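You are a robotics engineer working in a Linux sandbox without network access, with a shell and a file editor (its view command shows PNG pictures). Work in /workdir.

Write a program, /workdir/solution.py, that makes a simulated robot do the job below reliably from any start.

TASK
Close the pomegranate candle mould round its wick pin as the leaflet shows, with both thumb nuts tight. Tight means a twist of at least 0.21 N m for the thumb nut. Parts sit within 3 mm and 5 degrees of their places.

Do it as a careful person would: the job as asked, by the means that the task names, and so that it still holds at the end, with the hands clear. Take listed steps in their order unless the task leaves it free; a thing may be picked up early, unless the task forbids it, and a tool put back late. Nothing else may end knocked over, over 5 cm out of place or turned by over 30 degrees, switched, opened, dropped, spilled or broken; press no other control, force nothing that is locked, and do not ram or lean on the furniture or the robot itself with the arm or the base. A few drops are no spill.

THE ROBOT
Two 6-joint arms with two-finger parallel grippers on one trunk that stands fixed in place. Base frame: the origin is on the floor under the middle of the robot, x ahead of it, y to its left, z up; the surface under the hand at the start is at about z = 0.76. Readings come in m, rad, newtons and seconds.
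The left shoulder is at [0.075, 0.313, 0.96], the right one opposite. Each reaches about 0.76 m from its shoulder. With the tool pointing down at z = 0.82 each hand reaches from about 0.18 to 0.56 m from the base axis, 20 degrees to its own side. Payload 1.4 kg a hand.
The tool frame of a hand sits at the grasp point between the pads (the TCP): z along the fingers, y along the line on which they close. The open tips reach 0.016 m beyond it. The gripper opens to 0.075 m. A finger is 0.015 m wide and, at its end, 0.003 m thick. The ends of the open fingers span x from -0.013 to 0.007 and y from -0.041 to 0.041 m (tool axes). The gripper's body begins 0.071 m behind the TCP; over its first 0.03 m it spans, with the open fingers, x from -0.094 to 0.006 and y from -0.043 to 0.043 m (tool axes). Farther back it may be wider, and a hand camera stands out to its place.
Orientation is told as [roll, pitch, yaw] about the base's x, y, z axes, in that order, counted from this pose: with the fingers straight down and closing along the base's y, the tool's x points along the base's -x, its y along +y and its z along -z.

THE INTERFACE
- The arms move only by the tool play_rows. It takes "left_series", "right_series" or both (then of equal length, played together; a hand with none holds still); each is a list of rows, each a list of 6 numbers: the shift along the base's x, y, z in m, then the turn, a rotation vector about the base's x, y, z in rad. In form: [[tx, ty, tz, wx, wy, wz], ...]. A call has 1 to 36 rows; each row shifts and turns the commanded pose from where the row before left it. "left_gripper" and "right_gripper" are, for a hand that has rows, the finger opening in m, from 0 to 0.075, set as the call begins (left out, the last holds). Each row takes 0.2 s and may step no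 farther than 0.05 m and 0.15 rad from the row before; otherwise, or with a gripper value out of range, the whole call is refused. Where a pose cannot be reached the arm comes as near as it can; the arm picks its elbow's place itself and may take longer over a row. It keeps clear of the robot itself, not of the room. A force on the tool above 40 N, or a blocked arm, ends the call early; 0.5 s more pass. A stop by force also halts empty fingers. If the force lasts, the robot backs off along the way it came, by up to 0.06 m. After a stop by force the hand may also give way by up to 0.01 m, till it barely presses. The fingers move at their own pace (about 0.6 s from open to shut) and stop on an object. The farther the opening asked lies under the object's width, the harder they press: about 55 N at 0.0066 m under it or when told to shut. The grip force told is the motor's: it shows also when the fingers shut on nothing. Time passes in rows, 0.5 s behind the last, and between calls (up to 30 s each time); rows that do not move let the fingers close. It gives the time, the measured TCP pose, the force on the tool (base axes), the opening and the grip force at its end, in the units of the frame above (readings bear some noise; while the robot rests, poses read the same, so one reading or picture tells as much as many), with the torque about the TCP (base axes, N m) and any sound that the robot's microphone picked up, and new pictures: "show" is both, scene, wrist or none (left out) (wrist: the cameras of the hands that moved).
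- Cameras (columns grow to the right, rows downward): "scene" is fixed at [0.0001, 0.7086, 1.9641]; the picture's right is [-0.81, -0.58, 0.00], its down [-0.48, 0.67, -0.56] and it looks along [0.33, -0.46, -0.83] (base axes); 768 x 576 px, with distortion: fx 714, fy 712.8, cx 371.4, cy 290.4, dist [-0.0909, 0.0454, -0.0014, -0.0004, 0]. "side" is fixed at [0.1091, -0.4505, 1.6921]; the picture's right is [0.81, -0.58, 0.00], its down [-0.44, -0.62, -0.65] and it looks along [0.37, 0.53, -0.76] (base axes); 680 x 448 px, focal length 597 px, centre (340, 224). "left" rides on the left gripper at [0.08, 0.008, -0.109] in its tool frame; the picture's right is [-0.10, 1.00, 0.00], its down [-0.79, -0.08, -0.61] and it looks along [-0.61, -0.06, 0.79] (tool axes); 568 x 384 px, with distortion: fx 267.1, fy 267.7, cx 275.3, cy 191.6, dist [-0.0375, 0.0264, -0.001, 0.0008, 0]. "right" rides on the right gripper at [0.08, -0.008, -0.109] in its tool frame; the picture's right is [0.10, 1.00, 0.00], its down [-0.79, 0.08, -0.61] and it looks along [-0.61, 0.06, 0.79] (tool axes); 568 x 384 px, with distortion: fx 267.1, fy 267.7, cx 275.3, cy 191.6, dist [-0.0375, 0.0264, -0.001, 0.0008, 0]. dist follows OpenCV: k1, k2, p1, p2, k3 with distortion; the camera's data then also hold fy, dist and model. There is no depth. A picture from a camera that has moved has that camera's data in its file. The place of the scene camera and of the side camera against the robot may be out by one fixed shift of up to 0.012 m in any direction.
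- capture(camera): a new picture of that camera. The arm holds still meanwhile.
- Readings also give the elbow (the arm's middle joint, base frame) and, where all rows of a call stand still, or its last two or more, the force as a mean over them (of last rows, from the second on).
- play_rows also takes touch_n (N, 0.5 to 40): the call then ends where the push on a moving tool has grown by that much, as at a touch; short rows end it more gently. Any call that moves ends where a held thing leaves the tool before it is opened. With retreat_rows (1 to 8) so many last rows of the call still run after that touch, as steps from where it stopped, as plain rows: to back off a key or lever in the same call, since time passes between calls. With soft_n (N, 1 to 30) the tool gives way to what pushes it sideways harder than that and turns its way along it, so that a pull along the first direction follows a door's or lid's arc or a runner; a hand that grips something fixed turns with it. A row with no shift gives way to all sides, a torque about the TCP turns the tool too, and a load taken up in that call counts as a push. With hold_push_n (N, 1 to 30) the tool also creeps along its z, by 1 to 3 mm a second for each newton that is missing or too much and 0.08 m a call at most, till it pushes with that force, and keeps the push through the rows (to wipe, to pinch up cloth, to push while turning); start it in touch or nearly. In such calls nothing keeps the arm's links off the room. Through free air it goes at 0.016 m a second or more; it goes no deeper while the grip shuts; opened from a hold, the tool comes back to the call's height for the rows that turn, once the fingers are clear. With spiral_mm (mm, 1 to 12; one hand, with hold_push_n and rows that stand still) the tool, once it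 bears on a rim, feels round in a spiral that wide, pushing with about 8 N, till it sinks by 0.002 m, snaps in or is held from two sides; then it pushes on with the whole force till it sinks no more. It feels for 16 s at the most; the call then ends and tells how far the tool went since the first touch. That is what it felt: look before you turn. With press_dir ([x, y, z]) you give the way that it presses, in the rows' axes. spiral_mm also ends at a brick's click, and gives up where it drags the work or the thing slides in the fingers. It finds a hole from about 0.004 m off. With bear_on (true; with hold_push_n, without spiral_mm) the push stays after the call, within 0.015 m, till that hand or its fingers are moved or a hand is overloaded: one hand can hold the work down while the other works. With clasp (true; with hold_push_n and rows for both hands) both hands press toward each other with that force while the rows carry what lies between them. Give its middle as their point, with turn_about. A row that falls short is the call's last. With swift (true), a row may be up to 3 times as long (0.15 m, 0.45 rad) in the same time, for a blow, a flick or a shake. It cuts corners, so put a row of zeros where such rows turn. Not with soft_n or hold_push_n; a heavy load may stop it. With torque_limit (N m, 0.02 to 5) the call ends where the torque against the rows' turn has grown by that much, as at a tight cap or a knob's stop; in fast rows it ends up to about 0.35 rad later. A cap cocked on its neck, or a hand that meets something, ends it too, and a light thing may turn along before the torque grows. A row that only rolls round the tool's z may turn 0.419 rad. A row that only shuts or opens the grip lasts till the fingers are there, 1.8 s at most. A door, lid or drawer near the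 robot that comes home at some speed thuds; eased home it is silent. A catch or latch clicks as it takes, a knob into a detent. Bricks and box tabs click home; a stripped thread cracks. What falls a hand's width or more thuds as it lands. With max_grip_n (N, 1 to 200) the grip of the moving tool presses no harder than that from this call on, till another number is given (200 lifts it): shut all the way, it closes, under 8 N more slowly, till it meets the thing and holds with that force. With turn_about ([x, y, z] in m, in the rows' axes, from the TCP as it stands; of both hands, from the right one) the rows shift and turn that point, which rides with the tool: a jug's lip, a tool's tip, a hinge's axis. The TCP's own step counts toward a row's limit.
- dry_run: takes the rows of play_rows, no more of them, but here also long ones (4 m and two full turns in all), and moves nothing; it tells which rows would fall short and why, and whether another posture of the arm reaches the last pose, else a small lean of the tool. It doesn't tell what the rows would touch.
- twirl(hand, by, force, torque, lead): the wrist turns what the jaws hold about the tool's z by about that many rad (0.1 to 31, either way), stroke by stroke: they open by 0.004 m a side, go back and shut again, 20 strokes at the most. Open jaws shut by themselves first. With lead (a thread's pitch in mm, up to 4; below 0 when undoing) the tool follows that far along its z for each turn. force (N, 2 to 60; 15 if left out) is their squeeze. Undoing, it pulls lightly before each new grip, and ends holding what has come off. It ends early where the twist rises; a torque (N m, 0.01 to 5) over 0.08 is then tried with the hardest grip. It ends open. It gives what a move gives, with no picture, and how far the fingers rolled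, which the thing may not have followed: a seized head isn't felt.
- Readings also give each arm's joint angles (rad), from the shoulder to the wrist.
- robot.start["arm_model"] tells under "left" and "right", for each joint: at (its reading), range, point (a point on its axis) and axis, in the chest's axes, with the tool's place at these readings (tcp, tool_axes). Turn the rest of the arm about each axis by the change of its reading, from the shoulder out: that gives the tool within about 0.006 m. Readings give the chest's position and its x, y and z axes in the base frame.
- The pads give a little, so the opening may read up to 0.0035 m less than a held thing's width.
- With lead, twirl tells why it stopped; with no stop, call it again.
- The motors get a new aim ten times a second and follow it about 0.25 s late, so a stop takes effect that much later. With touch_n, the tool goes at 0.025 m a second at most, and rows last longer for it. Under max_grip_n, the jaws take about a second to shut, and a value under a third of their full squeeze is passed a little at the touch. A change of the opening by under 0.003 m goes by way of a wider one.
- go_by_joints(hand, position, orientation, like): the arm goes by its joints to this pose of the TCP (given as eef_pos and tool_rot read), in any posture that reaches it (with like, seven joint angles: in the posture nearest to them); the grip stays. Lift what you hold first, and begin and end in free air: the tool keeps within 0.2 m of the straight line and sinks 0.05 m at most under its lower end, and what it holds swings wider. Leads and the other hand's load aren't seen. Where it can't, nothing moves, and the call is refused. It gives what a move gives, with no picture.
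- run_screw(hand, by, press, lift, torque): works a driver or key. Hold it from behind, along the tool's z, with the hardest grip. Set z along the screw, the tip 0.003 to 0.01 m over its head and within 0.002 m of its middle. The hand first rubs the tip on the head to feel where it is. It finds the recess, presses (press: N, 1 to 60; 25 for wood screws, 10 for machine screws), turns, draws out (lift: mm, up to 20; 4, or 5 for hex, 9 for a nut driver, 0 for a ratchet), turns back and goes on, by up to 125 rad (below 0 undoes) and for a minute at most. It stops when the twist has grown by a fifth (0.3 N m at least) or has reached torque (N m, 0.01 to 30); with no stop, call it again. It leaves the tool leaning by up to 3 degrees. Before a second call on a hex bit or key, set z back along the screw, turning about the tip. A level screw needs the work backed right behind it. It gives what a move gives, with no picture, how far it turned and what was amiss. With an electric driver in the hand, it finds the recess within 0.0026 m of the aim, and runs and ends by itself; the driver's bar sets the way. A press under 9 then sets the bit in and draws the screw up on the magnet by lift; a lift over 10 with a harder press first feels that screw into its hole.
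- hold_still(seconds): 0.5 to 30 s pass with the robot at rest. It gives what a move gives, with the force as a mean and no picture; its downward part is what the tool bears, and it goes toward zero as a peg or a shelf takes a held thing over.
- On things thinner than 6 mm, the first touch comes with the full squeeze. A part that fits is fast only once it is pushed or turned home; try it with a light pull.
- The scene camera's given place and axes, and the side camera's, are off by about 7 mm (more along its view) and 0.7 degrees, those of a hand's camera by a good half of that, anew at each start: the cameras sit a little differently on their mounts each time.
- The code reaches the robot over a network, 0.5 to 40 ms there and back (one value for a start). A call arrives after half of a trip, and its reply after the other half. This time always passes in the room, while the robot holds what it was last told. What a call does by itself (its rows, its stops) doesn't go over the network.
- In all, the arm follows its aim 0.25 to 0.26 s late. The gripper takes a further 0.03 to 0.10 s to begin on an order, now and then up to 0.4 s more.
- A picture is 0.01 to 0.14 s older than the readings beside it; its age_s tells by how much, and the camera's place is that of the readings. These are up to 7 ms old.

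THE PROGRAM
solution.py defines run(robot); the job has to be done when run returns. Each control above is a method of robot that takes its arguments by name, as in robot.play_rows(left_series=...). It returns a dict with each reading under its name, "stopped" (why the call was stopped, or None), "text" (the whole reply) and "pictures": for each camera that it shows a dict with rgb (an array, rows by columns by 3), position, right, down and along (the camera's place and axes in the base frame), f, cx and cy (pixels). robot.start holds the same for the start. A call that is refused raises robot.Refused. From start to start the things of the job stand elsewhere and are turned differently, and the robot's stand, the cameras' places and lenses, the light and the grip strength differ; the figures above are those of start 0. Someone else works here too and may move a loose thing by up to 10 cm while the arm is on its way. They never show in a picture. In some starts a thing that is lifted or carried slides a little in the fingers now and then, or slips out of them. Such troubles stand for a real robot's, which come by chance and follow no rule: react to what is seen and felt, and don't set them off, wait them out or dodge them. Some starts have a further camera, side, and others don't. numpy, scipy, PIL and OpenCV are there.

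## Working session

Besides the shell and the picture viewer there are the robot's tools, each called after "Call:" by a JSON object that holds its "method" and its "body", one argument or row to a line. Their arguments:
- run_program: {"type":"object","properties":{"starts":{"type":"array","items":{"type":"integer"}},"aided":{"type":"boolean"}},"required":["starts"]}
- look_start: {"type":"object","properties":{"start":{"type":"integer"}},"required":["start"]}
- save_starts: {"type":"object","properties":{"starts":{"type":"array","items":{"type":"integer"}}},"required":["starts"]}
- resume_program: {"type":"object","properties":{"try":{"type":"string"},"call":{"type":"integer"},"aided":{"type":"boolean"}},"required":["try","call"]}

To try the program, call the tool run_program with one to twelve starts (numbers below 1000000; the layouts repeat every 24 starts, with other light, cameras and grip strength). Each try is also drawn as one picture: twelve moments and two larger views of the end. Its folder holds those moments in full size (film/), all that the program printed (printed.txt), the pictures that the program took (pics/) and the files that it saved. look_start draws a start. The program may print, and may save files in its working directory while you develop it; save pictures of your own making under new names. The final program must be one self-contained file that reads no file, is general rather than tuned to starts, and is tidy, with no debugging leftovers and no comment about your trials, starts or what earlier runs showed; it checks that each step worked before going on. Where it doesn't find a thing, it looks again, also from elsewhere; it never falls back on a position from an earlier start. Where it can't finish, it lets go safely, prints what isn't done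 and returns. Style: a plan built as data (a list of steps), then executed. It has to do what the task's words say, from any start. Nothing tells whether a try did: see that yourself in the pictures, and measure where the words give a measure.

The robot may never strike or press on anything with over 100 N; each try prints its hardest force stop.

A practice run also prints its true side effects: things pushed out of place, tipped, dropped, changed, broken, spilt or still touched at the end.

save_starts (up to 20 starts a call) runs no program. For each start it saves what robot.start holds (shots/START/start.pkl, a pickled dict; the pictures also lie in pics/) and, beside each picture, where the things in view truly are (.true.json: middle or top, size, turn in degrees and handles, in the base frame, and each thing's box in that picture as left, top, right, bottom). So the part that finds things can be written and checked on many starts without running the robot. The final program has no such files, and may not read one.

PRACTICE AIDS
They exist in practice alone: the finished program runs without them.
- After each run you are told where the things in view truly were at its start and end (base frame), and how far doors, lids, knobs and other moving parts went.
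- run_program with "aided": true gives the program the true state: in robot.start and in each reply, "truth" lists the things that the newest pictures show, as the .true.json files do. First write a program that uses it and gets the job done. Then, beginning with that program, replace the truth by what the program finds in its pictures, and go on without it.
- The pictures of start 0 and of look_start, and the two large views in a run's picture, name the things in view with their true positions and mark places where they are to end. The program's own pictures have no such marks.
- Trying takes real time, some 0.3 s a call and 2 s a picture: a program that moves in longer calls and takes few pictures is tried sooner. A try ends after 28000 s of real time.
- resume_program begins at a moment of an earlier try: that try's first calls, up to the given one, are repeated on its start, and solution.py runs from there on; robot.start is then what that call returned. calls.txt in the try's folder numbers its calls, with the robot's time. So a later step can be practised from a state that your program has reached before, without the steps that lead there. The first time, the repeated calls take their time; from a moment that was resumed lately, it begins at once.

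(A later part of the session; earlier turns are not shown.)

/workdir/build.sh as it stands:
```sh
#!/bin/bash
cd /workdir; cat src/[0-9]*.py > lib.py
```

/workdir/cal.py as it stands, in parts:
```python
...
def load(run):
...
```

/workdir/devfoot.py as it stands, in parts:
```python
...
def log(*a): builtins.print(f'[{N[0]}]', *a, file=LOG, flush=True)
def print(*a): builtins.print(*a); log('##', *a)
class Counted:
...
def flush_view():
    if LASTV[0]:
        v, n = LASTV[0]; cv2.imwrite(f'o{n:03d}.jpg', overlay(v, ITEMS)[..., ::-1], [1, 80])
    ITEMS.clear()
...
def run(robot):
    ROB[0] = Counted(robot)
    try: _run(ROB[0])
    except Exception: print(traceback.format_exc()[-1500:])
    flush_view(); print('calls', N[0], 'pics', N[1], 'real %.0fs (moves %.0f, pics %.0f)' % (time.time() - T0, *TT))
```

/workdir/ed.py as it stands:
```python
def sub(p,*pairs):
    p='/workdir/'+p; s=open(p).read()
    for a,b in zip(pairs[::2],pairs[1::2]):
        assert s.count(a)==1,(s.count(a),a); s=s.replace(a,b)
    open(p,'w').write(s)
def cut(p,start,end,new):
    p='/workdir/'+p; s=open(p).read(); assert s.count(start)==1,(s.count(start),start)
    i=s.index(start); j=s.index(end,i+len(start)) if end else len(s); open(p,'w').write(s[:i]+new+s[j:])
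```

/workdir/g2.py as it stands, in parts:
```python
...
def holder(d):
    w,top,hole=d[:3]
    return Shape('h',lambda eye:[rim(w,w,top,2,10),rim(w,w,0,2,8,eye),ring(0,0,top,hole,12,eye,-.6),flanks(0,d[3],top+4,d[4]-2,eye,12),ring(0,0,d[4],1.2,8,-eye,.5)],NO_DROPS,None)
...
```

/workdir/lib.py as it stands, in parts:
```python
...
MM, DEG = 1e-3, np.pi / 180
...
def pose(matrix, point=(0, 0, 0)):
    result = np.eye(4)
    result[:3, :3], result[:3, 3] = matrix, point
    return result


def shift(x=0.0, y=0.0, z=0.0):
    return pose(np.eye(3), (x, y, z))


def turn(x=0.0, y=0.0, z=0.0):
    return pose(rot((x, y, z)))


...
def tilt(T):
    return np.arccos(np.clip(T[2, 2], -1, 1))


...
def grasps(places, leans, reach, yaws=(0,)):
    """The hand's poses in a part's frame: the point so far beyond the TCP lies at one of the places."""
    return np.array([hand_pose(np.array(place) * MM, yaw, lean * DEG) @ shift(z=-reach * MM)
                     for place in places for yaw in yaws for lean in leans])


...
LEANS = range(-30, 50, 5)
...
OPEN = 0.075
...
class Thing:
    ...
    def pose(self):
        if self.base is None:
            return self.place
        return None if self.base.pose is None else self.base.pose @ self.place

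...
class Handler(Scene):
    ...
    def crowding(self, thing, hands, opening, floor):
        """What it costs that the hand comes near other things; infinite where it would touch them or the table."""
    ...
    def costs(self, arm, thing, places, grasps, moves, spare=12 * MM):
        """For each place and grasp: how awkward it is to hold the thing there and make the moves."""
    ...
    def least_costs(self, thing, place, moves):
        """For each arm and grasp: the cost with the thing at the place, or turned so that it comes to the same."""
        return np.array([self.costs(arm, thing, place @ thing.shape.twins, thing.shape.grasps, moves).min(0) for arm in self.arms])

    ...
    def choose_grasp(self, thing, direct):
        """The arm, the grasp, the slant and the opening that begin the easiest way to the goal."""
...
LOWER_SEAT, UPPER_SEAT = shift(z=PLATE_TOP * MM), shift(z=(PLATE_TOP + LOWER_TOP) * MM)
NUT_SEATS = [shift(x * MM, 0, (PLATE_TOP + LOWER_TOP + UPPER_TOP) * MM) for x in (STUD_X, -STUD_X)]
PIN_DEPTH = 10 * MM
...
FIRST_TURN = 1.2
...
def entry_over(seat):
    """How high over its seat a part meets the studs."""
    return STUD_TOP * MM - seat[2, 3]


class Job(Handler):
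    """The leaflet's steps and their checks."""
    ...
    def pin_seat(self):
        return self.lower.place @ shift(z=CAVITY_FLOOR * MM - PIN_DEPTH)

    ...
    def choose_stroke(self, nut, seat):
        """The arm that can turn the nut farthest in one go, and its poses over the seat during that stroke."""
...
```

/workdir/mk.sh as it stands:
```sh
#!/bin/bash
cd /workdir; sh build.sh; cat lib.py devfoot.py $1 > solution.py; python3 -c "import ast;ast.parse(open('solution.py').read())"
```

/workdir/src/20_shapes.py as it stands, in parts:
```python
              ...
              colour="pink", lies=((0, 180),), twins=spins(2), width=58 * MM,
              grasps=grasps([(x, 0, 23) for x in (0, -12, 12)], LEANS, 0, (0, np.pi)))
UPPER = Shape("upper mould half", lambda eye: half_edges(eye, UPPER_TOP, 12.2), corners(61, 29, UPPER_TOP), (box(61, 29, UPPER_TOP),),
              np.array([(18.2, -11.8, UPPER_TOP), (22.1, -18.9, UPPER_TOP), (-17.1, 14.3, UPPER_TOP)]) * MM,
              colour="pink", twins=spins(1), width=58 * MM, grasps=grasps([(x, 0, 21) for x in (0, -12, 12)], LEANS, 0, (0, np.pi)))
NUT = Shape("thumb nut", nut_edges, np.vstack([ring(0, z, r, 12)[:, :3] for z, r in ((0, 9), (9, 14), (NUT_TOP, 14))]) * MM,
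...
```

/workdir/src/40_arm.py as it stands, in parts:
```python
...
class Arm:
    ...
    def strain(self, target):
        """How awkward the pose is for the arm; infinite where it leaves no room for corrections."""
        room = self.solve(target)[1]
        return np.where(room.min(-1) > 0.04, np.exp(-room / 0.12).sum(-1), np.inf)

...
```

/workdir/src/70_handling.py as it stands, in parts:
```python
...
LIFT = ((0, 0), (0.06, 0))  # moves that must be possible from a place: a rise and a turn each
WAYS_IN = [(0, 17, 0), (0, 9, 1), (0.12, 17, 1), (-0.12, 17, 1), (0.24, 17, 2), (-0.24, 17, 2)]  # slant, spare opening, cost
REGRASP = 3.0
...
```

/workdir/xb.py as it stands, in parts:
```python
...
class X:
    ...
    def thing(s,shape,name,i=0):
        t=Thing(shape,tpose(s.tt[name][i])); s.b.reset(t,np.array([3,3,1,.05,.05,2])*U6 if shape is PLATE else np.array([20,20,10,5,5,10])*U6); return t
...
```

View /workdir/runs/017_start4/film.png

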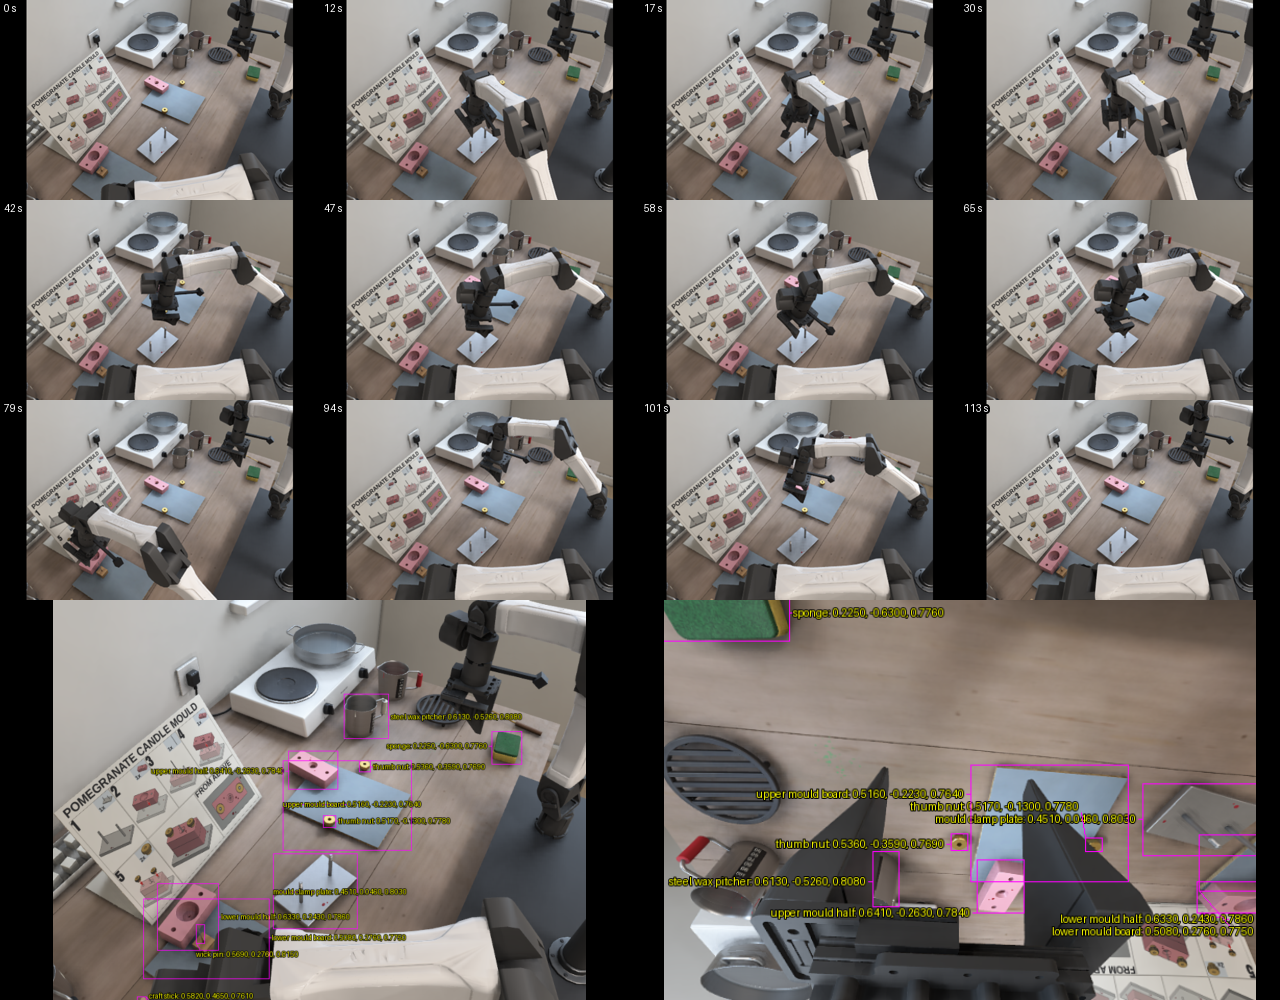

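```bash
cd /workdir; sh build.sh; cat > off.py <<'EOF'
import json,pickle,glob,time,sys
from lib import *
np.set_printoptions(precision=1,suppress=True,linewidth=200)
class Fake:
    Refused=RuntimeError
    def __init__(s,n): s.start=pickle.load(open(f'shots/{n}/start.pkl','rb'))
def truths(n):
    th={}
    for f in glob.glob(f'shots/{n}/pics/*.true.json'):
        for t in json.load(open(f))['things']: th[(t['name'],tuple(t['centre']))]=t
    return list(th.values())
def mkjob(n,off=(0,0)):
    job=Job(Fake(n)); tr=truths(n)
    def P(t,h): return shift(t['centre'][0]+off[0],t['centre'][1]+off[1],t['centre'][2]-h)@turn(z=t['yaw']*DEG)
    g=lambda nm:[t for t in tr if t['name']==nm]
    job.plate.place=P(g('mould clamp plate')[0],.0425)
    if g('lower mould half'): job.lower.place=P(g('lower mould half')[0],.017)
    if g('upper mould half'): job.upper.place=P(g('upper mould half')[0],.015)
    if g('wick pin'):
        job.holder.place=P(g('wick pin')[0],.0465); job.pin.base=job.holder; job.pin.place=shift(z=.004)
    for nut,t in zip(job.nuts,g('thumb nut')): nut.place=P(t,.009)
    for a in job.arms: a.opening=OPEN
    return job
if __name__=='__main__':
  for n in map(int,sys.argv[1:]) if sys.argv[1:] else range(24):
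    job=mkjob(n); out=[]
    def go(thing,seat,moves):
        if thing.pose is None: out.append(f'{thing.name[:5]} ?'); return
        t=time.time()
        goal=job.plate.pose@seat; direct=job.least_costs(thing,goal,moves)
        try:
            arm,g,sl,op=job.choose_grasp(thing,direct)
            c=job.costs(arm,thing,goal@thing.shape.twins,g[None],moves).min()
            out.append(f"{thing.name[:3]} {arm.side[0]}{180-tilt(g)/DEG:.0f} s{sl/DEG:.0f} c{c:.1f}")
        except Setback as e: out.append(f'{thing.name[:3]} NONE d{np.isfinite(direct).sum(1)}')
        thing.base,thing.place=job.plate,seat
    e=entry_over(LOWER_SEAT); go(job.lower,LOWER_SEAT,((0,0),(e+.03,0)))
    job.lower.base,job.lower.place=job.plate,LOWER_SEAT
    go(job.pin,job.pin_seat(),((0,0),(PIN_DEPTH+.04,0)))
    e=entry_over(UPPER_SEAT); go(job.upper,UPPER_SEAT,((0,0),(e+.03,0)))
    for nut,seat in zip(job.nuts,NUT_SEATS):
        e=entry_over(seat); go(nut,seat,((e,0),(e+.03,0),(e,-FIRST_TURN/2),(e,-FIRST_TURN)))
    for nut,seat in zip(job.nuts,NUT_SEATS):
        try: arm,st=job.choose_stroke(nut,seat); out.append(f'{arm.side[0]}{len(st)}/{180-tilt(st[0])/DEG:.0f}')
        except Setback: out.append('NOSTROKE')
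    print(n,' | '.join(out),flush=True)
EOF
time (python3 off.py 0 1 2 3 4 5 6 7 8 9 10 11 > v/a.txt & python3 off.py 12 13 14 15 16 17 18 19 20 21 22 23 > v/b.txt; wait); cat v/a.txt v/b.txt
```

```text
0 low l10 s0 c0.5 | wic l15 s0 c0.5 | upp r35 s0 c0.8 | thu r20 s0 c0.8 | thu r30 s0 c1.1 | l15/15 | l15/0
1 low l5 s0 c0.5 | wic l10 s0 c0.5 | upp l40 s-7 c0.7 | thu r30 s0 c1.1 | thu r25 s0 c1.0 | l15/0 | l15/15
2 low l15 s0 c0.6 | wic l10 s0 c0.5 | upp r30 s0 c0.6 | thu r25 s0 c0.9 | thu r25 s0 c1.2 | r15/25 | l15/10
3 low l5 s0 c0.5 | wic l15 s0 c0.5 | upp r25 s0 c0.5 | thu r15 s0 c0.7 | thu r30 s0 c1.1 | l15/10 | l15/5
4 low NONE d[64 20] | wic l15 s0 c0.5 | upp r30 s0 cinf | thu r10 s0 c0.6 | thu r25 s0 c1.0 | l15/10 | l15/5
5 low l10 s0 c0.5 | wic l15 s0 c0.5 | upp r35 s0 c0.6 | thu r10 s0 c0.6 | thu r30 s0 c1.1 | l15/0 | l15/10
6 low l10 s0 c0.5 | wic l10 s0 c0.5 | upp r5 s0 cinf | thu r30 s0 c1.1 | thu r40 s0 c1.4 | r15/10 | l15/5
7 low l20 s7 c0.6 | wic l15 s0 c0.5 | upp r10 s0 c0.4 | thu r0 s0 c0.5 | thu r25 s0 c0.9 | r15/5 | l15/10
8 low l20 s0 c0.6 | wic l20 s0 c0.6 | upp r0 s0 c0.4 | thu r15 s0 c0.7 | thu r10 s0 c0.6 | r15/10 | r15/10
9 low l10 s0 c0.5 | wic l10 s0 c0.5 | upp l30 s0 c0.6 | thu r15 s0 c0.7 | thu r25 s0 c1.0 | r15/15 | l15/5
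10 low l15 s0 c0.7 | wic l15 s0 c0.5 | upp r15 s0 c0.4 | thu r10 s0 c0.6 | thu r20 s0 c0.8 | r15/5 | l15/10
11 low l25 s0 c0.8 | wic l25 s0 c0.7 | upp r0 s0 c0.3 | thu r0 s0 c0.4 | thu r0 s0 c0.5 | r15/5 | r15/5
12 low l15 s0 c0.7 | wic l15 s0 c0.5 | upp r15 s0 cinf | thu r0 s0 c0.4 | thu r15 s0 c0.7 | r15/5 | l15/10
13 low l0 s0 c0.4 | wic l15 s0 c0.5 | upp r0 s0 cinf | thu r20 s0 c0.8 | thu r35 s0 c1.3 | l15/5 | l15/0
14 low r10 s0 c0.5 | wic l25 s0 c0.7 | upp r5 s0 c0.4 | thu r15 s0 c0.7 | thu r30 s0 c1.1 | r15/5 | r15/10
15 low l15 s0 c0.6 | wic l20 s0 c0.6 | upp r10 s0 c0.4 | thu r0 s0 c0.5 | thu r35 s0 c1.2 | r15/5 | l15/10
16 low l0 s0 c0.5 | wic l15 s0 c0.5 | upp r15 s0 c0.4 | thu r30 s0 c1.1 | thu r25 s0 c1.0 | r15/10 | l15/10
17 low l15 s0 c0.6 | wic l10 s0 c0.5 | upp r15 s0 c0.5 | thu r15 s0 c0.7 | thu r30 s0 c1.1 | r15/10 | l15/10
18 low l5 s0 c0.4 | wic l0 s0 c0.3 | upp l15 s0 c0.4 | thu r25 s0 c1.0 | thu r35 s0 c1.3 | l15/10 | l15/0
19 low l10 s0 c0.6 | wic l20 s0 c0.6 | upp r20 s0 c0.5 | thu r10 s0 c0.6 | thu r20 s0 c0.9 | r15/10 | l15/5
20 low l25 s0 c0.8 | wic l20 s0 c0.6 | upp r5 s0 c0.3 | thu r25 s0 c0.9 | thu r20 s0 c0.8 | r15/0 | r15/10
21 low l0 s0 c0.4 | wic l20 s0 c0.6 | upp r35 s0 c0.7 | thu r20 s0 c0.9 | thu l40 s0 c1.4 | l15/10 | l15/0
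22 low l30 s0 c1.1 | wic l30 s0 c0.7 | upp r0 s0 c0.3 | thu r35 s0 c1.2 | thu r20 s0 c0.8 | r15/5 | r15/5
23 low l0 s0 c0.3 | wic l15 s0 c0.5 | upp r5 s0 cinf | thu l30 s0 c1.1 | thu r40 s0 c1.4 | l15/0 | l15/0
real	0m57.057s
user	1m45.681s
sys	0m0.704s
```

```bash
cd /workdir; cat > t2.py <<'EOF'
from off import *
job=mkjob(4); th=job.lower; arm=job.left
for slant in (0.12,0.18,0.24,0.3,0.36,0.45):
  for sg in (1,-1):
    for x in (-36,-24,-12,0,12,24,36):
        G=grasps([(x,0,23)],LEANS,0,(0,np.pi))@turn(x=sg*slant)
        H=th.pose@G
        s0=arm.strain(H); s1=arm.strain(shift(z=.06)@H); s2=arm.strain(shift(z=.03)@H)
        cr=job.crowding(th,H,.075,np.full(len(H),th.pose[2,3]))
        f=np.isfinite
        if f(s0).any(): print(slant*sg,x,'reach0',f(s0).sum(),'+30',(f(s0)&f(s2)).sum(),'+60',(f(s0)&f(s1)).sum(),'free',f(cr).sum(),'all',[( i//16,LEANS[i%16]) for i in np.nonzero(f(s0)&f(s1)&f(cr))[0]])
EOF
python3 t2.py
```

```text
-0.12 12 reach0 2 +30 0 +60 0 free 32 all []
-0.12 24 reach0 2 +30 0 +60 0 free 32 all []
-0.12 36 reach0 2 +30 0 +60 0 free 32 all []
0.18 -36 reach0 10 +30 8 +60 1 free 2 all []
0.18 -24 reach0 10 +30 8 +60 4 free 2 all []
0.18 -12 reach0 9 +30 7 +60 4 free 3 all []
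0.18 0 reach0 8 +30 7 +60 4 free 4 all []
0.18 12 reach0 8 +30 6 +60 4 free 4 all []
0.18 24 reach0 7 +30 6 +60 4 free 4 all []
0.18 36 reach0 7 +30 5 +60 4 free 4 all []
-0.18 -36 reach0 9 +30 7 +60 3 free 2 all []
-0.18 -24 reach0 8 +30 6 +60 3 free 2 all []
-0.18 -12 reach0 8 +30 6 +60 3 free 2 all []
-0.18 0 reach0 7 +30 6 +60 3 free 2 all []
-0.18 12 reach0 7 +30 5 +60 3 free 2 all []
-0.18 24 reach0 6 +30 5 +60 3 free 4 all [(np.int64(0), 40), (np.int64(0), 45)]
-0.18 36 reach0 6 +30 4 +60 3 free 4 all [(np.int64(0), 40), (np.int64(0), 45)]
0.24 -36 reach0 14 +30 13 +60 11 free 1 all []
0.24 -24 reach0 13 +30 12 +60 10 free 1 all []
0.24 -12 reach0 12 +30 11 +60 10 free 2 all []
0.24 0 reach0 12 +30 11 +60 9 free 2 all []
0.24 12 reach0 11 +30 10 +60 8 free 2 all []
0.24 24 reach0 10 +30 9 +60 8 free 2 all []
0.24 36 reach0 10 +30 9 +60 7 free 2 all []
-0.24 -36 reach0 12 +30 11 +60 10 free 1 all []
-0.24 -24 reach0 12 +30 11 +60 9 free 1 all []
-0.24 -12 reach0 11 +30 10 +60 8 free 1 all []
-0.24 0 reach0 10 +30 9 +60 8 free 1 all []
-0.24 12 reach0 10 +30 9 +60 7 free 1 all []
-0.24 24 reach0 9 +30 8 +60 7 free 2 all [(np.int64(0), 45)]
-0.24 36 reach0 8 +30 7 +60 6 free 2 all [(np.int64(0), 45)]
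0.3 -36 reach0 16 +30 16 +60 15 free 0 all []
0.3 -24 reach0 16 +30 16 +60 14 free 0 all []
0.3 -12 reach0 15 +30 15 +60 13 free 0 all []
0.3 0 reach0 14 +30 14 +60 12 free 0 all []
0.3 12 reach0 14 +30 13 +60 12 free 0 all []
0.3 24 reach0 13 +30 12 +60 11 free 0 all []
0.3 36 reach0 12 +30 11 +60 10 free 0 all []
-0.3 -36 reach0 15 +30 15 +60 14 free 0 all []
-0.3 -24 reach0 15 +30 14 +60 13 free 0 all []
-0.3 -12 reach0 14 +30 13 +60 12 free 0 all []
-0.3 0 reach0 13 +30 12 +60 11 free 0 all []
-0.3 12 reach0 12 +30 11 +60 10 free 0 all []
-0.3 24 reach0 11 +30 11 +60 9 free 0 all []
-0.3 36 reach0 11 +30 10 +60 9 free 0 all []
0.36 -36 reach0 16 +30 16 +60 16 free 0 all []
0.36 -24 reach0 16 +30 16 +60 16 free 0 all []
0.36 -12 reach0 16 +30 16 +60 16 free 0 all []
0.36 0 reach0 16 +30 16 +60 16 free 0 all []
0.36 12 reach0 16 +30 16 +60 15 free 0 all []
0.36 24 reach0 15 +30 15 +60 14 free 0 all []
0.36 36 reach0 14 +30 14 +60 13 free 0 all []
-0.36 -36 reach0 16 +30 16 +60 16 free 0 all []
-0.36 -24 reach0 16 +30 16 +60 16 free 0 all []
-0.36 -12 reach0 16 +30 16 +60 15 free 0 all []
-0.36 0 reach0 15 +30 15 +60 14 free 0 all []
-0.36 12 reach0 14 +30 14 +60 13 free 0 all []
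-0.36 24 reach0 13 +30 13 +60 12 free 0 all []
-0.36 36 reach0 13 +30 12 +60 11 free 0 all []
0.45 -36 reach0 16 +30 16 +60 16 free 0 all []
0.45 -24 reach0 16 +30 16 +60 16 free 0 all []
0.45 -12 reach0 16 +30 16 +60 16 free 0 all []
0.45 0 reach0 16 +30 16 +60 16 free 0 all []
0.45 12 reach0 16 +30 16 +60 16 free 0 all []
0.45 24 reach0 16 +30 16 +60 16 free 0 all []
0.45 36 reach0 16 +30 16 +60 16 free 0 all []
-0.45 -36 reach0 16 +30 16 +60 16 free 0 all []
-0.45 -24 reach0 16 +30 16 +60 16 free 0 all []
-0.45 -12 reach0 16 +30 16 +60 16 free 0 all []
-0.45 0 reach0 16 +30 16 +60 16 free 0 all []
-0.45 12 reach0 16 +30 16 +60 16 free 0 all []
-0.45 24 reach0 16 +30 16 +60 16 free 0 all []
-0.45 36 reach0 16 +30 16 +60 15 free 0 all []
```

```bash
cd /workdir; python3 - <<'EOF'
from ed import *
sub('src/20_shapes.py','grasps=grasps([(x, 0, 23) for x in (0, -12, 12)], LEANS','grasps=grasps([(0, 0, 23), (-14, 0, 23), (14, 0, 23), (0, 0, 29), (-20, 0, 29), (20, 0, 29)], LEANS',
 'grasps=grasps([(x, 0, 21) for x in (0, -12, 12)], LEANS','grasps=grasps([(0, 0, 21), (-14, 0, 21), (14, 0, 21), (0, 0, 27), (-20, 0, 27), (20, 0, 27)], LEANS')
sub('src/70_handling.py','(0.12, 17, 1), (-0.12, 17, 1), (0.24, 17, 2), (-0.24, 17, 2)]','(0.1, 17, 1), (-0.1, 17, 1), (0.2, 17, 2), (-0.2, 17, 2), (0.3, 17, 3), (-0.3, 17, 3)]')
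sub('devfoot.py',"    ROB[0] = Counted(robot)\n","    ROB[0] = Counted(robot); log('wall', time.strftime('%H:%M:%S'))\n","flush_view(); print('calls'","flush_view(); print(time.strftime('%H:%M:%S'), 'calls'")
EOF
sh mk.sh; python3 off.py 4
```

```text
4 low l30 s-11 c0.3 | wic l15 s0 c0.5 | upp r30 s0 cinf | thu r10 s0 c0.6 | thu r25 s0 c1.0 | l15/10 | l15/5
```

Call:
{"method": "run_program", "body": {
  "starts": [0,4],
  "aided": true
}}

```text
start 0: the program ran to its end; ended at 1011 s after 413 calls; force stops 0; side effects: none; picture: runs/018_start0/film.png
truly, at the start (base frame, m): mould clamp plate middle [0.455, 0.072, 0.803], turned -72.0 degrees; lower mould half middle [0.559, 0.291, 0.786], turned 146.0 degrees; wick pin middle [0.55, 0.372, 0.816], turned -90.0 degrees; upper mould half middle [0.475, -0.09, 0.784], turned 172.0 degrees; thumb nut middle [0.561, -0.244, 0.778], turned -61.0 degrees; thumb nut middle [0.635, -0.217, 0.778], turned -33.0 degrees; sponge middle [0.225, -0.53, 0.776]; candle snuffer middle [0.258, -0.67, 0.775], turned 174.0 degrees; trivet middle [0.45, -0.61, 0.769], turned -85.0 degrees; craft stick middle [0.47, 0.585, 0.761], turned -92.0 degrees; craft stick middle [0.482, 0.574, 0.761], turned -91.0 degrees; craft stick middle [0.497, 0.591, 0.761], turned -90.0 degrees; lower mould board middle [0.489, 0.371, 0.775], turned -89.0 degrees; craft stick middle [0.512, 0.569, 0.761], turned -88.0 degrees; steel wax pitcher middle [0.613, -0.426, 0.808], turned 60.0 degrees; craft stick middle [0.537, 0.597, 0.761], turned -81.0 degrees
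truly, at the end (base frame, m): mould clamp plate middle [0.455, 0.072, 0.803], turned -72.0 degrees; lower mould half middle [0.455, 0.073, 0.791], turned 107.0 degrees; wick pin middle [0.454, 0.07, 0.818], turned -145.0 degrees; upper mould half middle [0.455, 0.073, 0.823], turned -72.0 degrees; thumb nut middle [0.441, 0.116, 0.847], turned -103.0 degrees; thumb nut middle [0.469, 0.029, 0.847], turned -117.0 degrees; sponge middle [0.225, -0.53, 0.776]; lower mould board middle [0.489, 0.371, 0.775], turned -90.0 degrees; candle snuffer middle [0.258, -0.67, 0.775], turned 174.0 degrees; trivet middle [0.45, -0.61, 0.769], turned -85.0 degrees; craft stick middle [0.47, 0.585, 0.761], turned -92.0 degrees; craft stick middle [0.482, 0.574, 0.761], turned -91.0 degrees; craft stick middle [0.512, 0.569, 0.761], turned -88.0 degrees; craft stick middle [0.497, 0.591, 0.761], turned -90.0 degrees; steel wax pitcher middle [0.613, -0.426, 0.808], turned 60.0 degrees; craft stick middle [0.537, 0.597, 0.761], turned -81.0 degrees
truly, parts that move: left hot plate heat dial turns from 210 (shut) to 0 (open) degrees: 210 at the start, 210 to 210 on the way, 210 at the end
   put aside thumb nut
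The mould is closed and both thumb nuts are tight.
15:24:24 calls 413 pics 66 real 1815s (moves 1649, pics 126)

start 4: the program ran to its end; ended at 182 s after 77 calls; force stops 0; side effects: none; picture: runs/018_start4/film.png
truly, at the start (base frame, m): mould clamp plate middle [0.451, 0.046, 0.803], turned -101.0 degrees; lower mould half middle [0.633, 0.243, 0.786], turned -86.0 degrees; wick pin middle [0.569, 0.276, 0.815], turned -91.0 degrees; upper mould half middle [0.641, -0.263, 0.784], turned -8.0 degrees; thumb nut middle [0.536, -0.359, 0.769], turned 51.0 degrees; thumb nut middle [0.517, -0.13, 0.778], turned -111.0 degrees; sponge middle [0.225, -0.63, 0.776]; craft stick middle [0.47, 0.485, 0.761], turned -92.0 degrees; craft stick middle [0.483, 0.474, 0.761], turned -92.0 degrees; craft stick middle [0.497, 0.491, 0.761], turned -90.0 degrees; craft stick middle [0.512, 0.469, 0.761], turned -88.0 degrees; craft stick middle [0.537, 0.497, 0.761], turned -81.0 degrees; candle snuffer middle [0.257, -0.77, 0.775], turned 174.0 degrees; trivet middle [0.45, -0.71, 0.769], turned -85.0 degrees; lower mould board middle [0.508, 0.276, 0.775], turned -91.0 degrees; craft stick middle [0.582, 0.465, 0.761], turned -66.0 degrees
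truly, at the end (base frame, m): mould clamp plate middle [0.451, 0.046, 0.803], turned -101.0 degrees; lower mould half middle [0.633, 0.243, 0.786], turned -86.0 degrees; wick pin middle [0.569, 0.276, 0.815], turned -91.0 degrees; upper mould half middle [0.641, -0.263, 0.784], turned -8.0 degrees; thumb nut middle [0.536, -0.359, 0.769], turned 51.0 degrees; thumb nut middle [0.517, -0.13, 0.778], turned -111.0 degrees; craft stick middle [0.47, 0.485, 0.761], turned -92.0 degrees; craft stick middle [0.483, 0.474, 0.761], turned -92.0 degrees; sponge middle [0.225, -0.63, 0.776]; craft stick middle [0.497, 0.491, 0.761], turned -90.0 degrees; craft stick middle [0.512, 0.469, 0.761], turned -88.0 degrees; craft stick middle [0.537, 0.497, 0.761], turned -81.0 degrees; lower mould board middle [0.508, 0.276, 0.775], turned -91.0 degrees; upper mould board middle [0.516, -0.223, 0.764], turned -90.0 degrees; craft stick middle [0.582, 0.465, 0.761], turned -66.0 degrees; steel wax pitcher middle [0.613, -0.526, 0.808], turned 60.0 degrees
truly, parts that move: left hot plate heat dial turns from 210 (shut) to 0 (open) degrees: 210 at the start, 210 to 210 on the way, 210 at the end
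To put the lower half over the studs: the left hand can't reach there.
To put the lower half over the studs: the lower mould half isn't where it was.
To put the lower half over the studs: the lower mould half isn't where it was.
To put the lower half over the studs: the left hand can't reach there.
To put the lower half over the studs: the lower mould half isn't where it was.
Not done: put the lower half over the studs; stand the wick pin in the lower half; close the mould with the upper half; start the first thumb nut; start the second thumb nut; tighten the first thumb nut; tighten the second thumb nut.
14:57:47 calls 77 pics 32 real 218s (moves 135, pics 61)
```

```bash
cd /workdir; head -1 runs/018_start0/log.txt runs/018_start4/log.txt; grep -n "STEP\|##\|grasp\|stroke\|sits\|touch\|STOP\|TEXT\|MISS\|felt" runs/018_start0/log.txt | cut -d: -f2- | cut -c1-170
```

```text
==> runs/018_start0/log.txt <==
[0] wall 14:54:10

==> runs/018_start4/log.txt <==
[0] wall 14:54:09
[0] == STEP get the left arm's bearings 0s
[13] == STEP get the right arm's bearings 51s
[27] == STEP find the parts 101s
[43] == STEP put the lower half over the studs 149s
[43]  grasp lower mould half left lean15 [ 0.  0. 29.] (0, 0.07500000000000001) 0.7s
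[64]  touch [0. 0.] [-1.   0.  61.6] entry 71
[71]  sits lower mould half True [ -0.2  -0.    0.   -0.6  -1.1 179.8]
[71] == STEP stand the wick pin in the lower half 238s
[71]  grasp wick pin left lean15 [ 0.  0. 55.] (0, 0.02) 0.8s
[91]  touch [0. 0.] [-0.4 -0.1 10. ] entry 10
[96]  touch [2. 0.] [4.2 0.5 1.4] entry 10
[103]  sits wick pin True [   0.3   -0.2   -0.9    5.1    4.1 -159.8]
[103] == STEP close the mould with the upper half 321s
[103]  grasp upper mould half right lean40 [ 0.  0. 27.] (0, 0.07500000000000001) 0.4s
[118]     MISS clamp pla m0.77 s0.06 sur5.0
[124]  touch [0. 0.] [ 0.2 -0.5 30.2] entry 37
[133]     MISS lower mou m0.00 s0.00 
[133]  sits upper mould half True [-0.3  0.2  0.2  0.5 -0.4 -0.2]
[133] == STEP start the first thumb nut 411s
[133]  grasp thumb nut right lean25 [-4.  -0.7 21.6] (0, 0.045) 0.7s
[154]  touch [0. 0.] [0.5 0.1 5.9] entry 7
[157]   felt wrist_force -1.600 z867.4
[159]   felt wrist_force -9.900 z868.4
[162] == STEP start the second thumb nut 513s
[162]  grasp thumb nut right lean25 [-3.8  1.4 21.6] (0, 0.045) 0.9s
[174] ##    put aside thumb nut
[179]  grasp thumb nut left lean5 [ 0.5  0.6 22.5] (0, 0.045) 1.0s
[197]     MISS lower mou m0.62 s0.23 sur8.4
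[200]  touch [0. 0.] [0.5 0.2 6.8] entry 7
[203]   felt wrist_force -3.800 z870.3
[205]   felt wrist_force -8.600 z871.2
[208] == STEP tighten the first thumb nut 672s
[208]  stroke left 15 lean20
[281]    STOP stopped in row 12 (left hand): the torque grew by the amount asked; the commanded pose is now the measured one
[287]   felt torque 0.000 z858.9
[290]   felt torque 0.190 z858.6
[292]   felt torque 0.190 z858.6
[294]   felt torque 0.280 z858.6
[296]   felt torque 0.300 z858.4
[298]   felt torque 0.410 z858.5
[300]   felt torque 0.410 z858.5
[302]   felt torque 0.420 z858.5
[304]   felt torque 0.410 z858.6
[306]   felt torque 0.310 z858.5
[308]   felt torque 0.090 z858.6
[310]   felt torque 0.230 z858.5
[312]   felt torque 0.400 z858.4
[314]   felt torque 0.580 z858.8
[316] == STEP tighten the second thumb nut 1271s
[316]  stroke left 15 lean5
[318]     MISS clamp pla m0.89 s0.09 sur2.7
[320]     MISS clamp pla m0.89 s0.09 sur2.2
[389]    STOP stopped in row 16 (left hand): the torque grew by the amount asked; the commanded pose is now the measured one
[395]   felt torque 0.010 z862.8
[398]   felt torque 0.140 z862.6
[400]   felt torque 0.220 z862.5
[402]   felt torque 0.260 z862.4
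[404]   felt torque 0.340 z862.4
[406]   felt torque 0.360 z862.4
[408]   felt torque 0.440 z862.3
[410]   felt torque 0.480 z862.2
[413] ## The mould is closed and both thumb nuts are tight.
[413] ## 15:24:24 calls 413 pics 66 real 1815s (moves 1649, pics 126)
```

View /workdir/runs/018_start0/film.png

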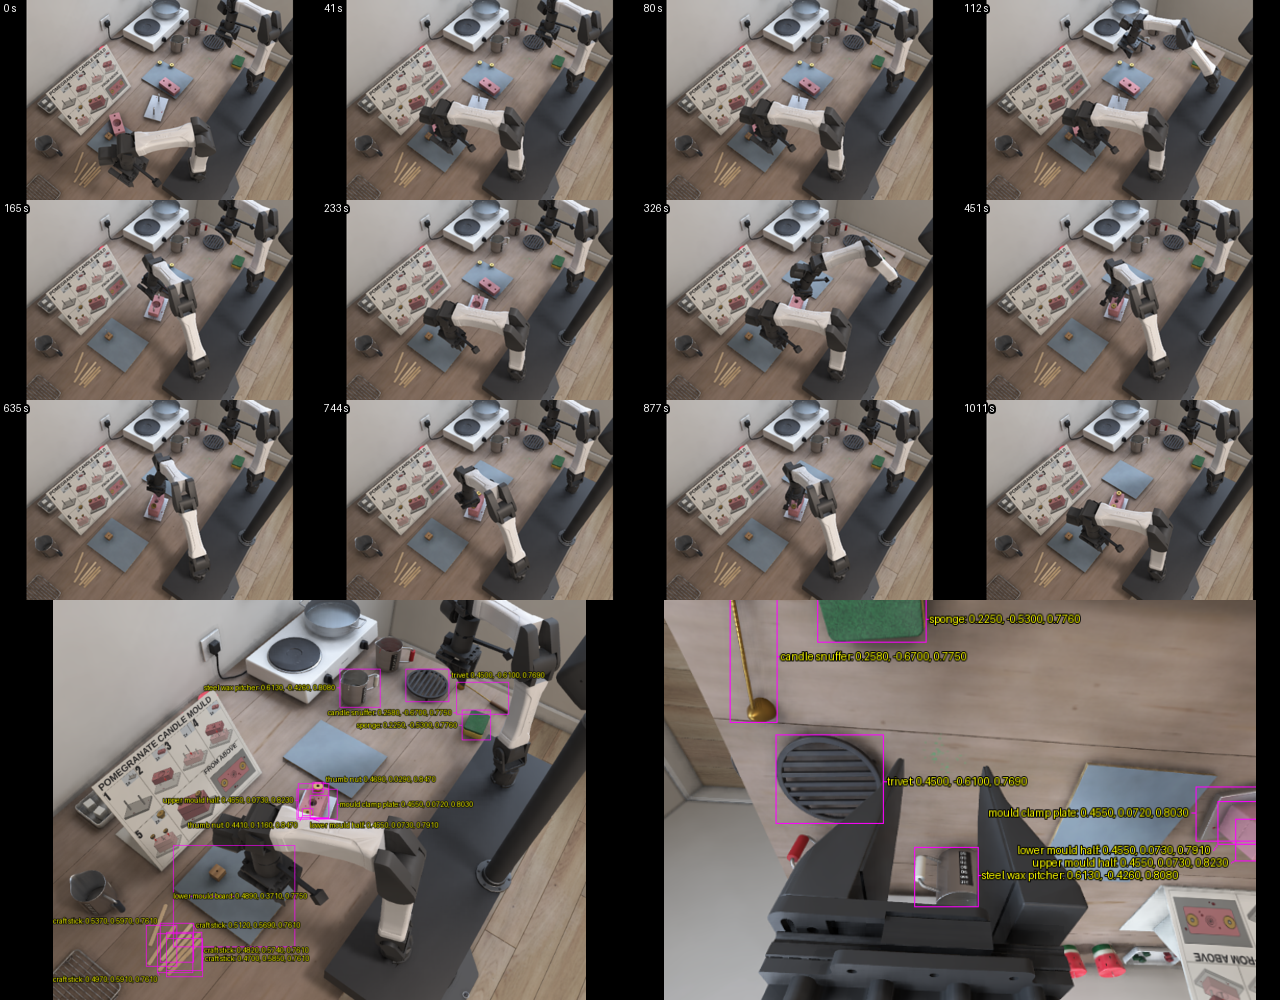

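```bash
cd /workdir; awk '/STEP tighten the first/,/STEP tighten the second/' runs/018_start0/log.txt | cut -c1-150 | (head -30; echo ...; tail -46); python3 - <<'EOF'
import pickle,glob
for f in sorted(glob.glob('runs/018_start0/v*.pkl'))[24:]:
    d=pickle.load(open(f,'rb'))
    print(f[-8:-4],[(t['centre'],t['tilt']) for t in d['truth'] if t['name']=='wick pin'],end='; ')
EOF
```

```text
[208] == STEP tighten the first thumb nut 672s
[208]  stroke left 15 lean20
[210]  look l [459.7  66.6 901.8]
[210]     clamp pla m0.86 s0.17 [ 3.6  1.7 -1.1 -0.2 -0.7 -0.2] sur4.3 err[-6.2 40.3 -0.6] tilt 0.1/0
[210]     lower mou m0.67 s0.29 [-3.3 -1.  -0.5 -0.4 -0.5 -0.1] sur1.3 err[-5.8 36.2  0.2] tilt 1.1/0
[210]     upper mou m0.74 s0.62 [-3.4 -0.   0.1 -0.1  0.2  0.3] sur1.0 err[-6.5 39.7  0.3] tilt 0.7/0
[210]     thumb nut m0.75 s1.00 [-1.3  0.5  0.8  0.6  0.1  2.7] sur1.0 err[-6.4 39.1  1.1] tilt 0.3/0
[211]   line z890.7  lag[-0.2  0.4  1.8  0.4  0.3  0.2] F[ 0.3 -1.1  0.4] Tz-0.01 w37.5
[212]  look l [460.4  66.7 890.7]
[212]     clamp pla m0.86 s0.20 [ 0.1 -0.4 -0.2 -0.5 -0.3  0.1] sur0.8 err[-5.6 40.1 -0.6] tilt 0.1/0
[212]     lower mou m0.69 s0.29 [-3.8 -1.  -0.7 -0.3 -0.1 -0.2] sur1.3 err[-5.3 35.8  0.2] tilt 1.1/0
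[212]     upper mou m0.75 s0.59 [-3.9 -0.2  0.2  0.1  0.2  0.3] sur1.1 err[-6.2 39.7  0.3] tilt 0.7/0
[212]     thumb nut m0.76 s1.00 [-1.   0.1  0.8 -0.2 -0.1  1.8] sur1.0 err[-6.4 38.9  1.4] tilt 0.4/0
[213]   line z875.1 T lag[ 0.8  0.6 -1.7  0.1  0.1  0.3] F[1.  0.2 0.2] Tz0.00 w37.5
[214]   line z865.8 T lag[-0.3  0.7 -1.   0.   0.   0. ] F[ 4.8 -3.9  0.1] Tz0.03 w37.5
[216]   line z865.2  lag[ 2.5  1.4 -1.6  0.9 -0.4 -0.1] F[-4.4  1.9  0.4] Tz0.05 w26.8
[218]   line z868.0  lag[ 0.2 -0.4  1.7 -0.5 -0.4 -0.6] F[0.  0.2 0.7] Tz-0.03 w37.3
[219]   line z866.2 T lag[-0.6 -0.  -0.2  0.2  0.1 -0. ] F[-3.3  3.  -1.2] Tz0.00 w37.3
[221]   line z865.3  lag[ 2.2  0.9 -1.   0.2 -0.9  0.8] F[-4.2  1.7 -0.3] Tz0.02 w26.6
[223]   line z865.2  lag[ 0.2 -0.3 -0.7  0.   0.  -0.1] F[ 0.3 -0.4  1. ] Tz-0.05 w37.7
[224]   line z865.3 T lag[-0.3  0.2 -0.6  0.2  0.1  0. ] F[-1.4  1.7 -0.2] Tz-0.02 w37.7
[226]   line z864.6  lag[ 2.7  2.1 -1.2  0.3 -1.   1.1] F[-4.5  1.2 -0.2] Tz0.03 w26.8
[228]   line z863.1  lag[-1.3  0.7 -2.3  0.3  0.2  0.2] F[ 3.7 -3.8  0.2] Tz-0.07 w37.8
[229]   line z865.6 T lag[ 0.5  0.8  0.2  0.2 -0.   0.3] F[-3.4  2.6 -0.2] Tz0.02 w37.8
[231]   line z866.4  lag[ 2.9  1.6  1.1  0.4 -0.6  0.4] F[ 3.6 -3.4  2.2] Tz0.00 w26.7
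[233]   line z866.6  lag[ 1.   0.2  1.7 -0.2 -0.1 -0.1] F[-1.8  1.6 -0.7] Tz-0.01 w37.5
[234]   line z865.7 T lag[ 0.3 -0.4  0.8 -0.1  0.1  0. ] F[-2.6  1.4 -0.5] Tz0.00 w37.5
[236]   line z864.3  lag[ 2.7  1.8 -0.6  0.4 -0.9  0.7] F[ 2.7 -2.3  2.4] Tz-0.01 w26.7
[238]   line z864.0  lag[-0.  -1.2 -0.4  0.2  0.2  0.2] F[-3.5  3.5 -1.3] Tz-0.02 w38.3
[239]   line z862.2 T lag[-1.3  1.  -2.2  0.2  0.1  0.2] F[ 0.6  0.9 -0.2] Tz-0.01 w38.3
...
v056 [([0.55, 0.372, 0.816], 1)]; v058 [([0.55, 0.372, 0.816], 1)]; v061 [([0.55, 0.372, 0.816], 1)]; v069 [([0.55, 0.372, 0.816], 1)]; v071 [([0.55, 0.372, 0.816], 1)]; v073 [([0.55, 0.372, 0.816], 1)]; v075 [([0.55, 0.372, 0.816], 1)]; v077 [([0.55, 0.372, 0.816], 1)]; v083 [([0.551, 0.373, 0.875], 2)]; v085 [([0.413, 0.031, 0.918], 1)]; v088 [([0.452, 0.079, 0.847], 0)]; v093 [([0.451, 0.075, 0.846], 1)]; v101 [([0.457, 0.072, 0.818], 5)]; v103 [([0.457, 0.072, 0.818], 5)]; v106 [([0.457, 0.072, 0.818], 5)]; v108 [([0.457, 0.072, 0.818], 5)]; v110 [([0.457, 0.072, 0.818], 5)]; v116 [([0.457, 0.072, 0.818], 5)]; v118 [([0.457, 0.072, 0.818], 5)]; v121 [([0.457, 0.072, 0.818], 5)]; v131 [([0.457, 0.072, 0.818], 5)]; v133 [([0.457, 0.072, 0.818], 5)]; v136 [([0.457, 0.072, 0.818], 5)]; v138 [([0.457, 0.072, 0.818], 5)]; v140 [([0.457, 0.072, 0.818], 5)]; v146 [([0.457, 0.072, 0.818], 5)]; v148 [([0.457, 0.072, 0.818], 5)]; v151 [([0.457, 0.072, 0.818], 5)]; v164 [([0.453, 0.07, 0.818], 5)]; v166 [([0.453, 0.07, 0.818], 5)]; v168 [([0.453, 0.07, 0.818], 5)]; v174 [([0.453, 0.07, 0.818], 5)]; v182 [([0.453, 0.07, 0.818], 5)]; v184 [([0.453, 0.07, 0.818], 5)]; v186 [([0.453, 0.07, 0.818], 5)]; v192 [([0.453, 0.07, 0.818], 5)]; v194 [([0.453, 0.07, 0.818], 5)]; v197 [([0.453, 0.07, 0.818], 5)]; v210 [([0.454, 0.07, 0.818], 5)]; v212 [([0.454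, 0.07, 0.818], 5)]; v318 [([0.454, 0.069, 0.818], 5)]; v320 [([0.454, 0.069, 0.818], 5)]; 
```

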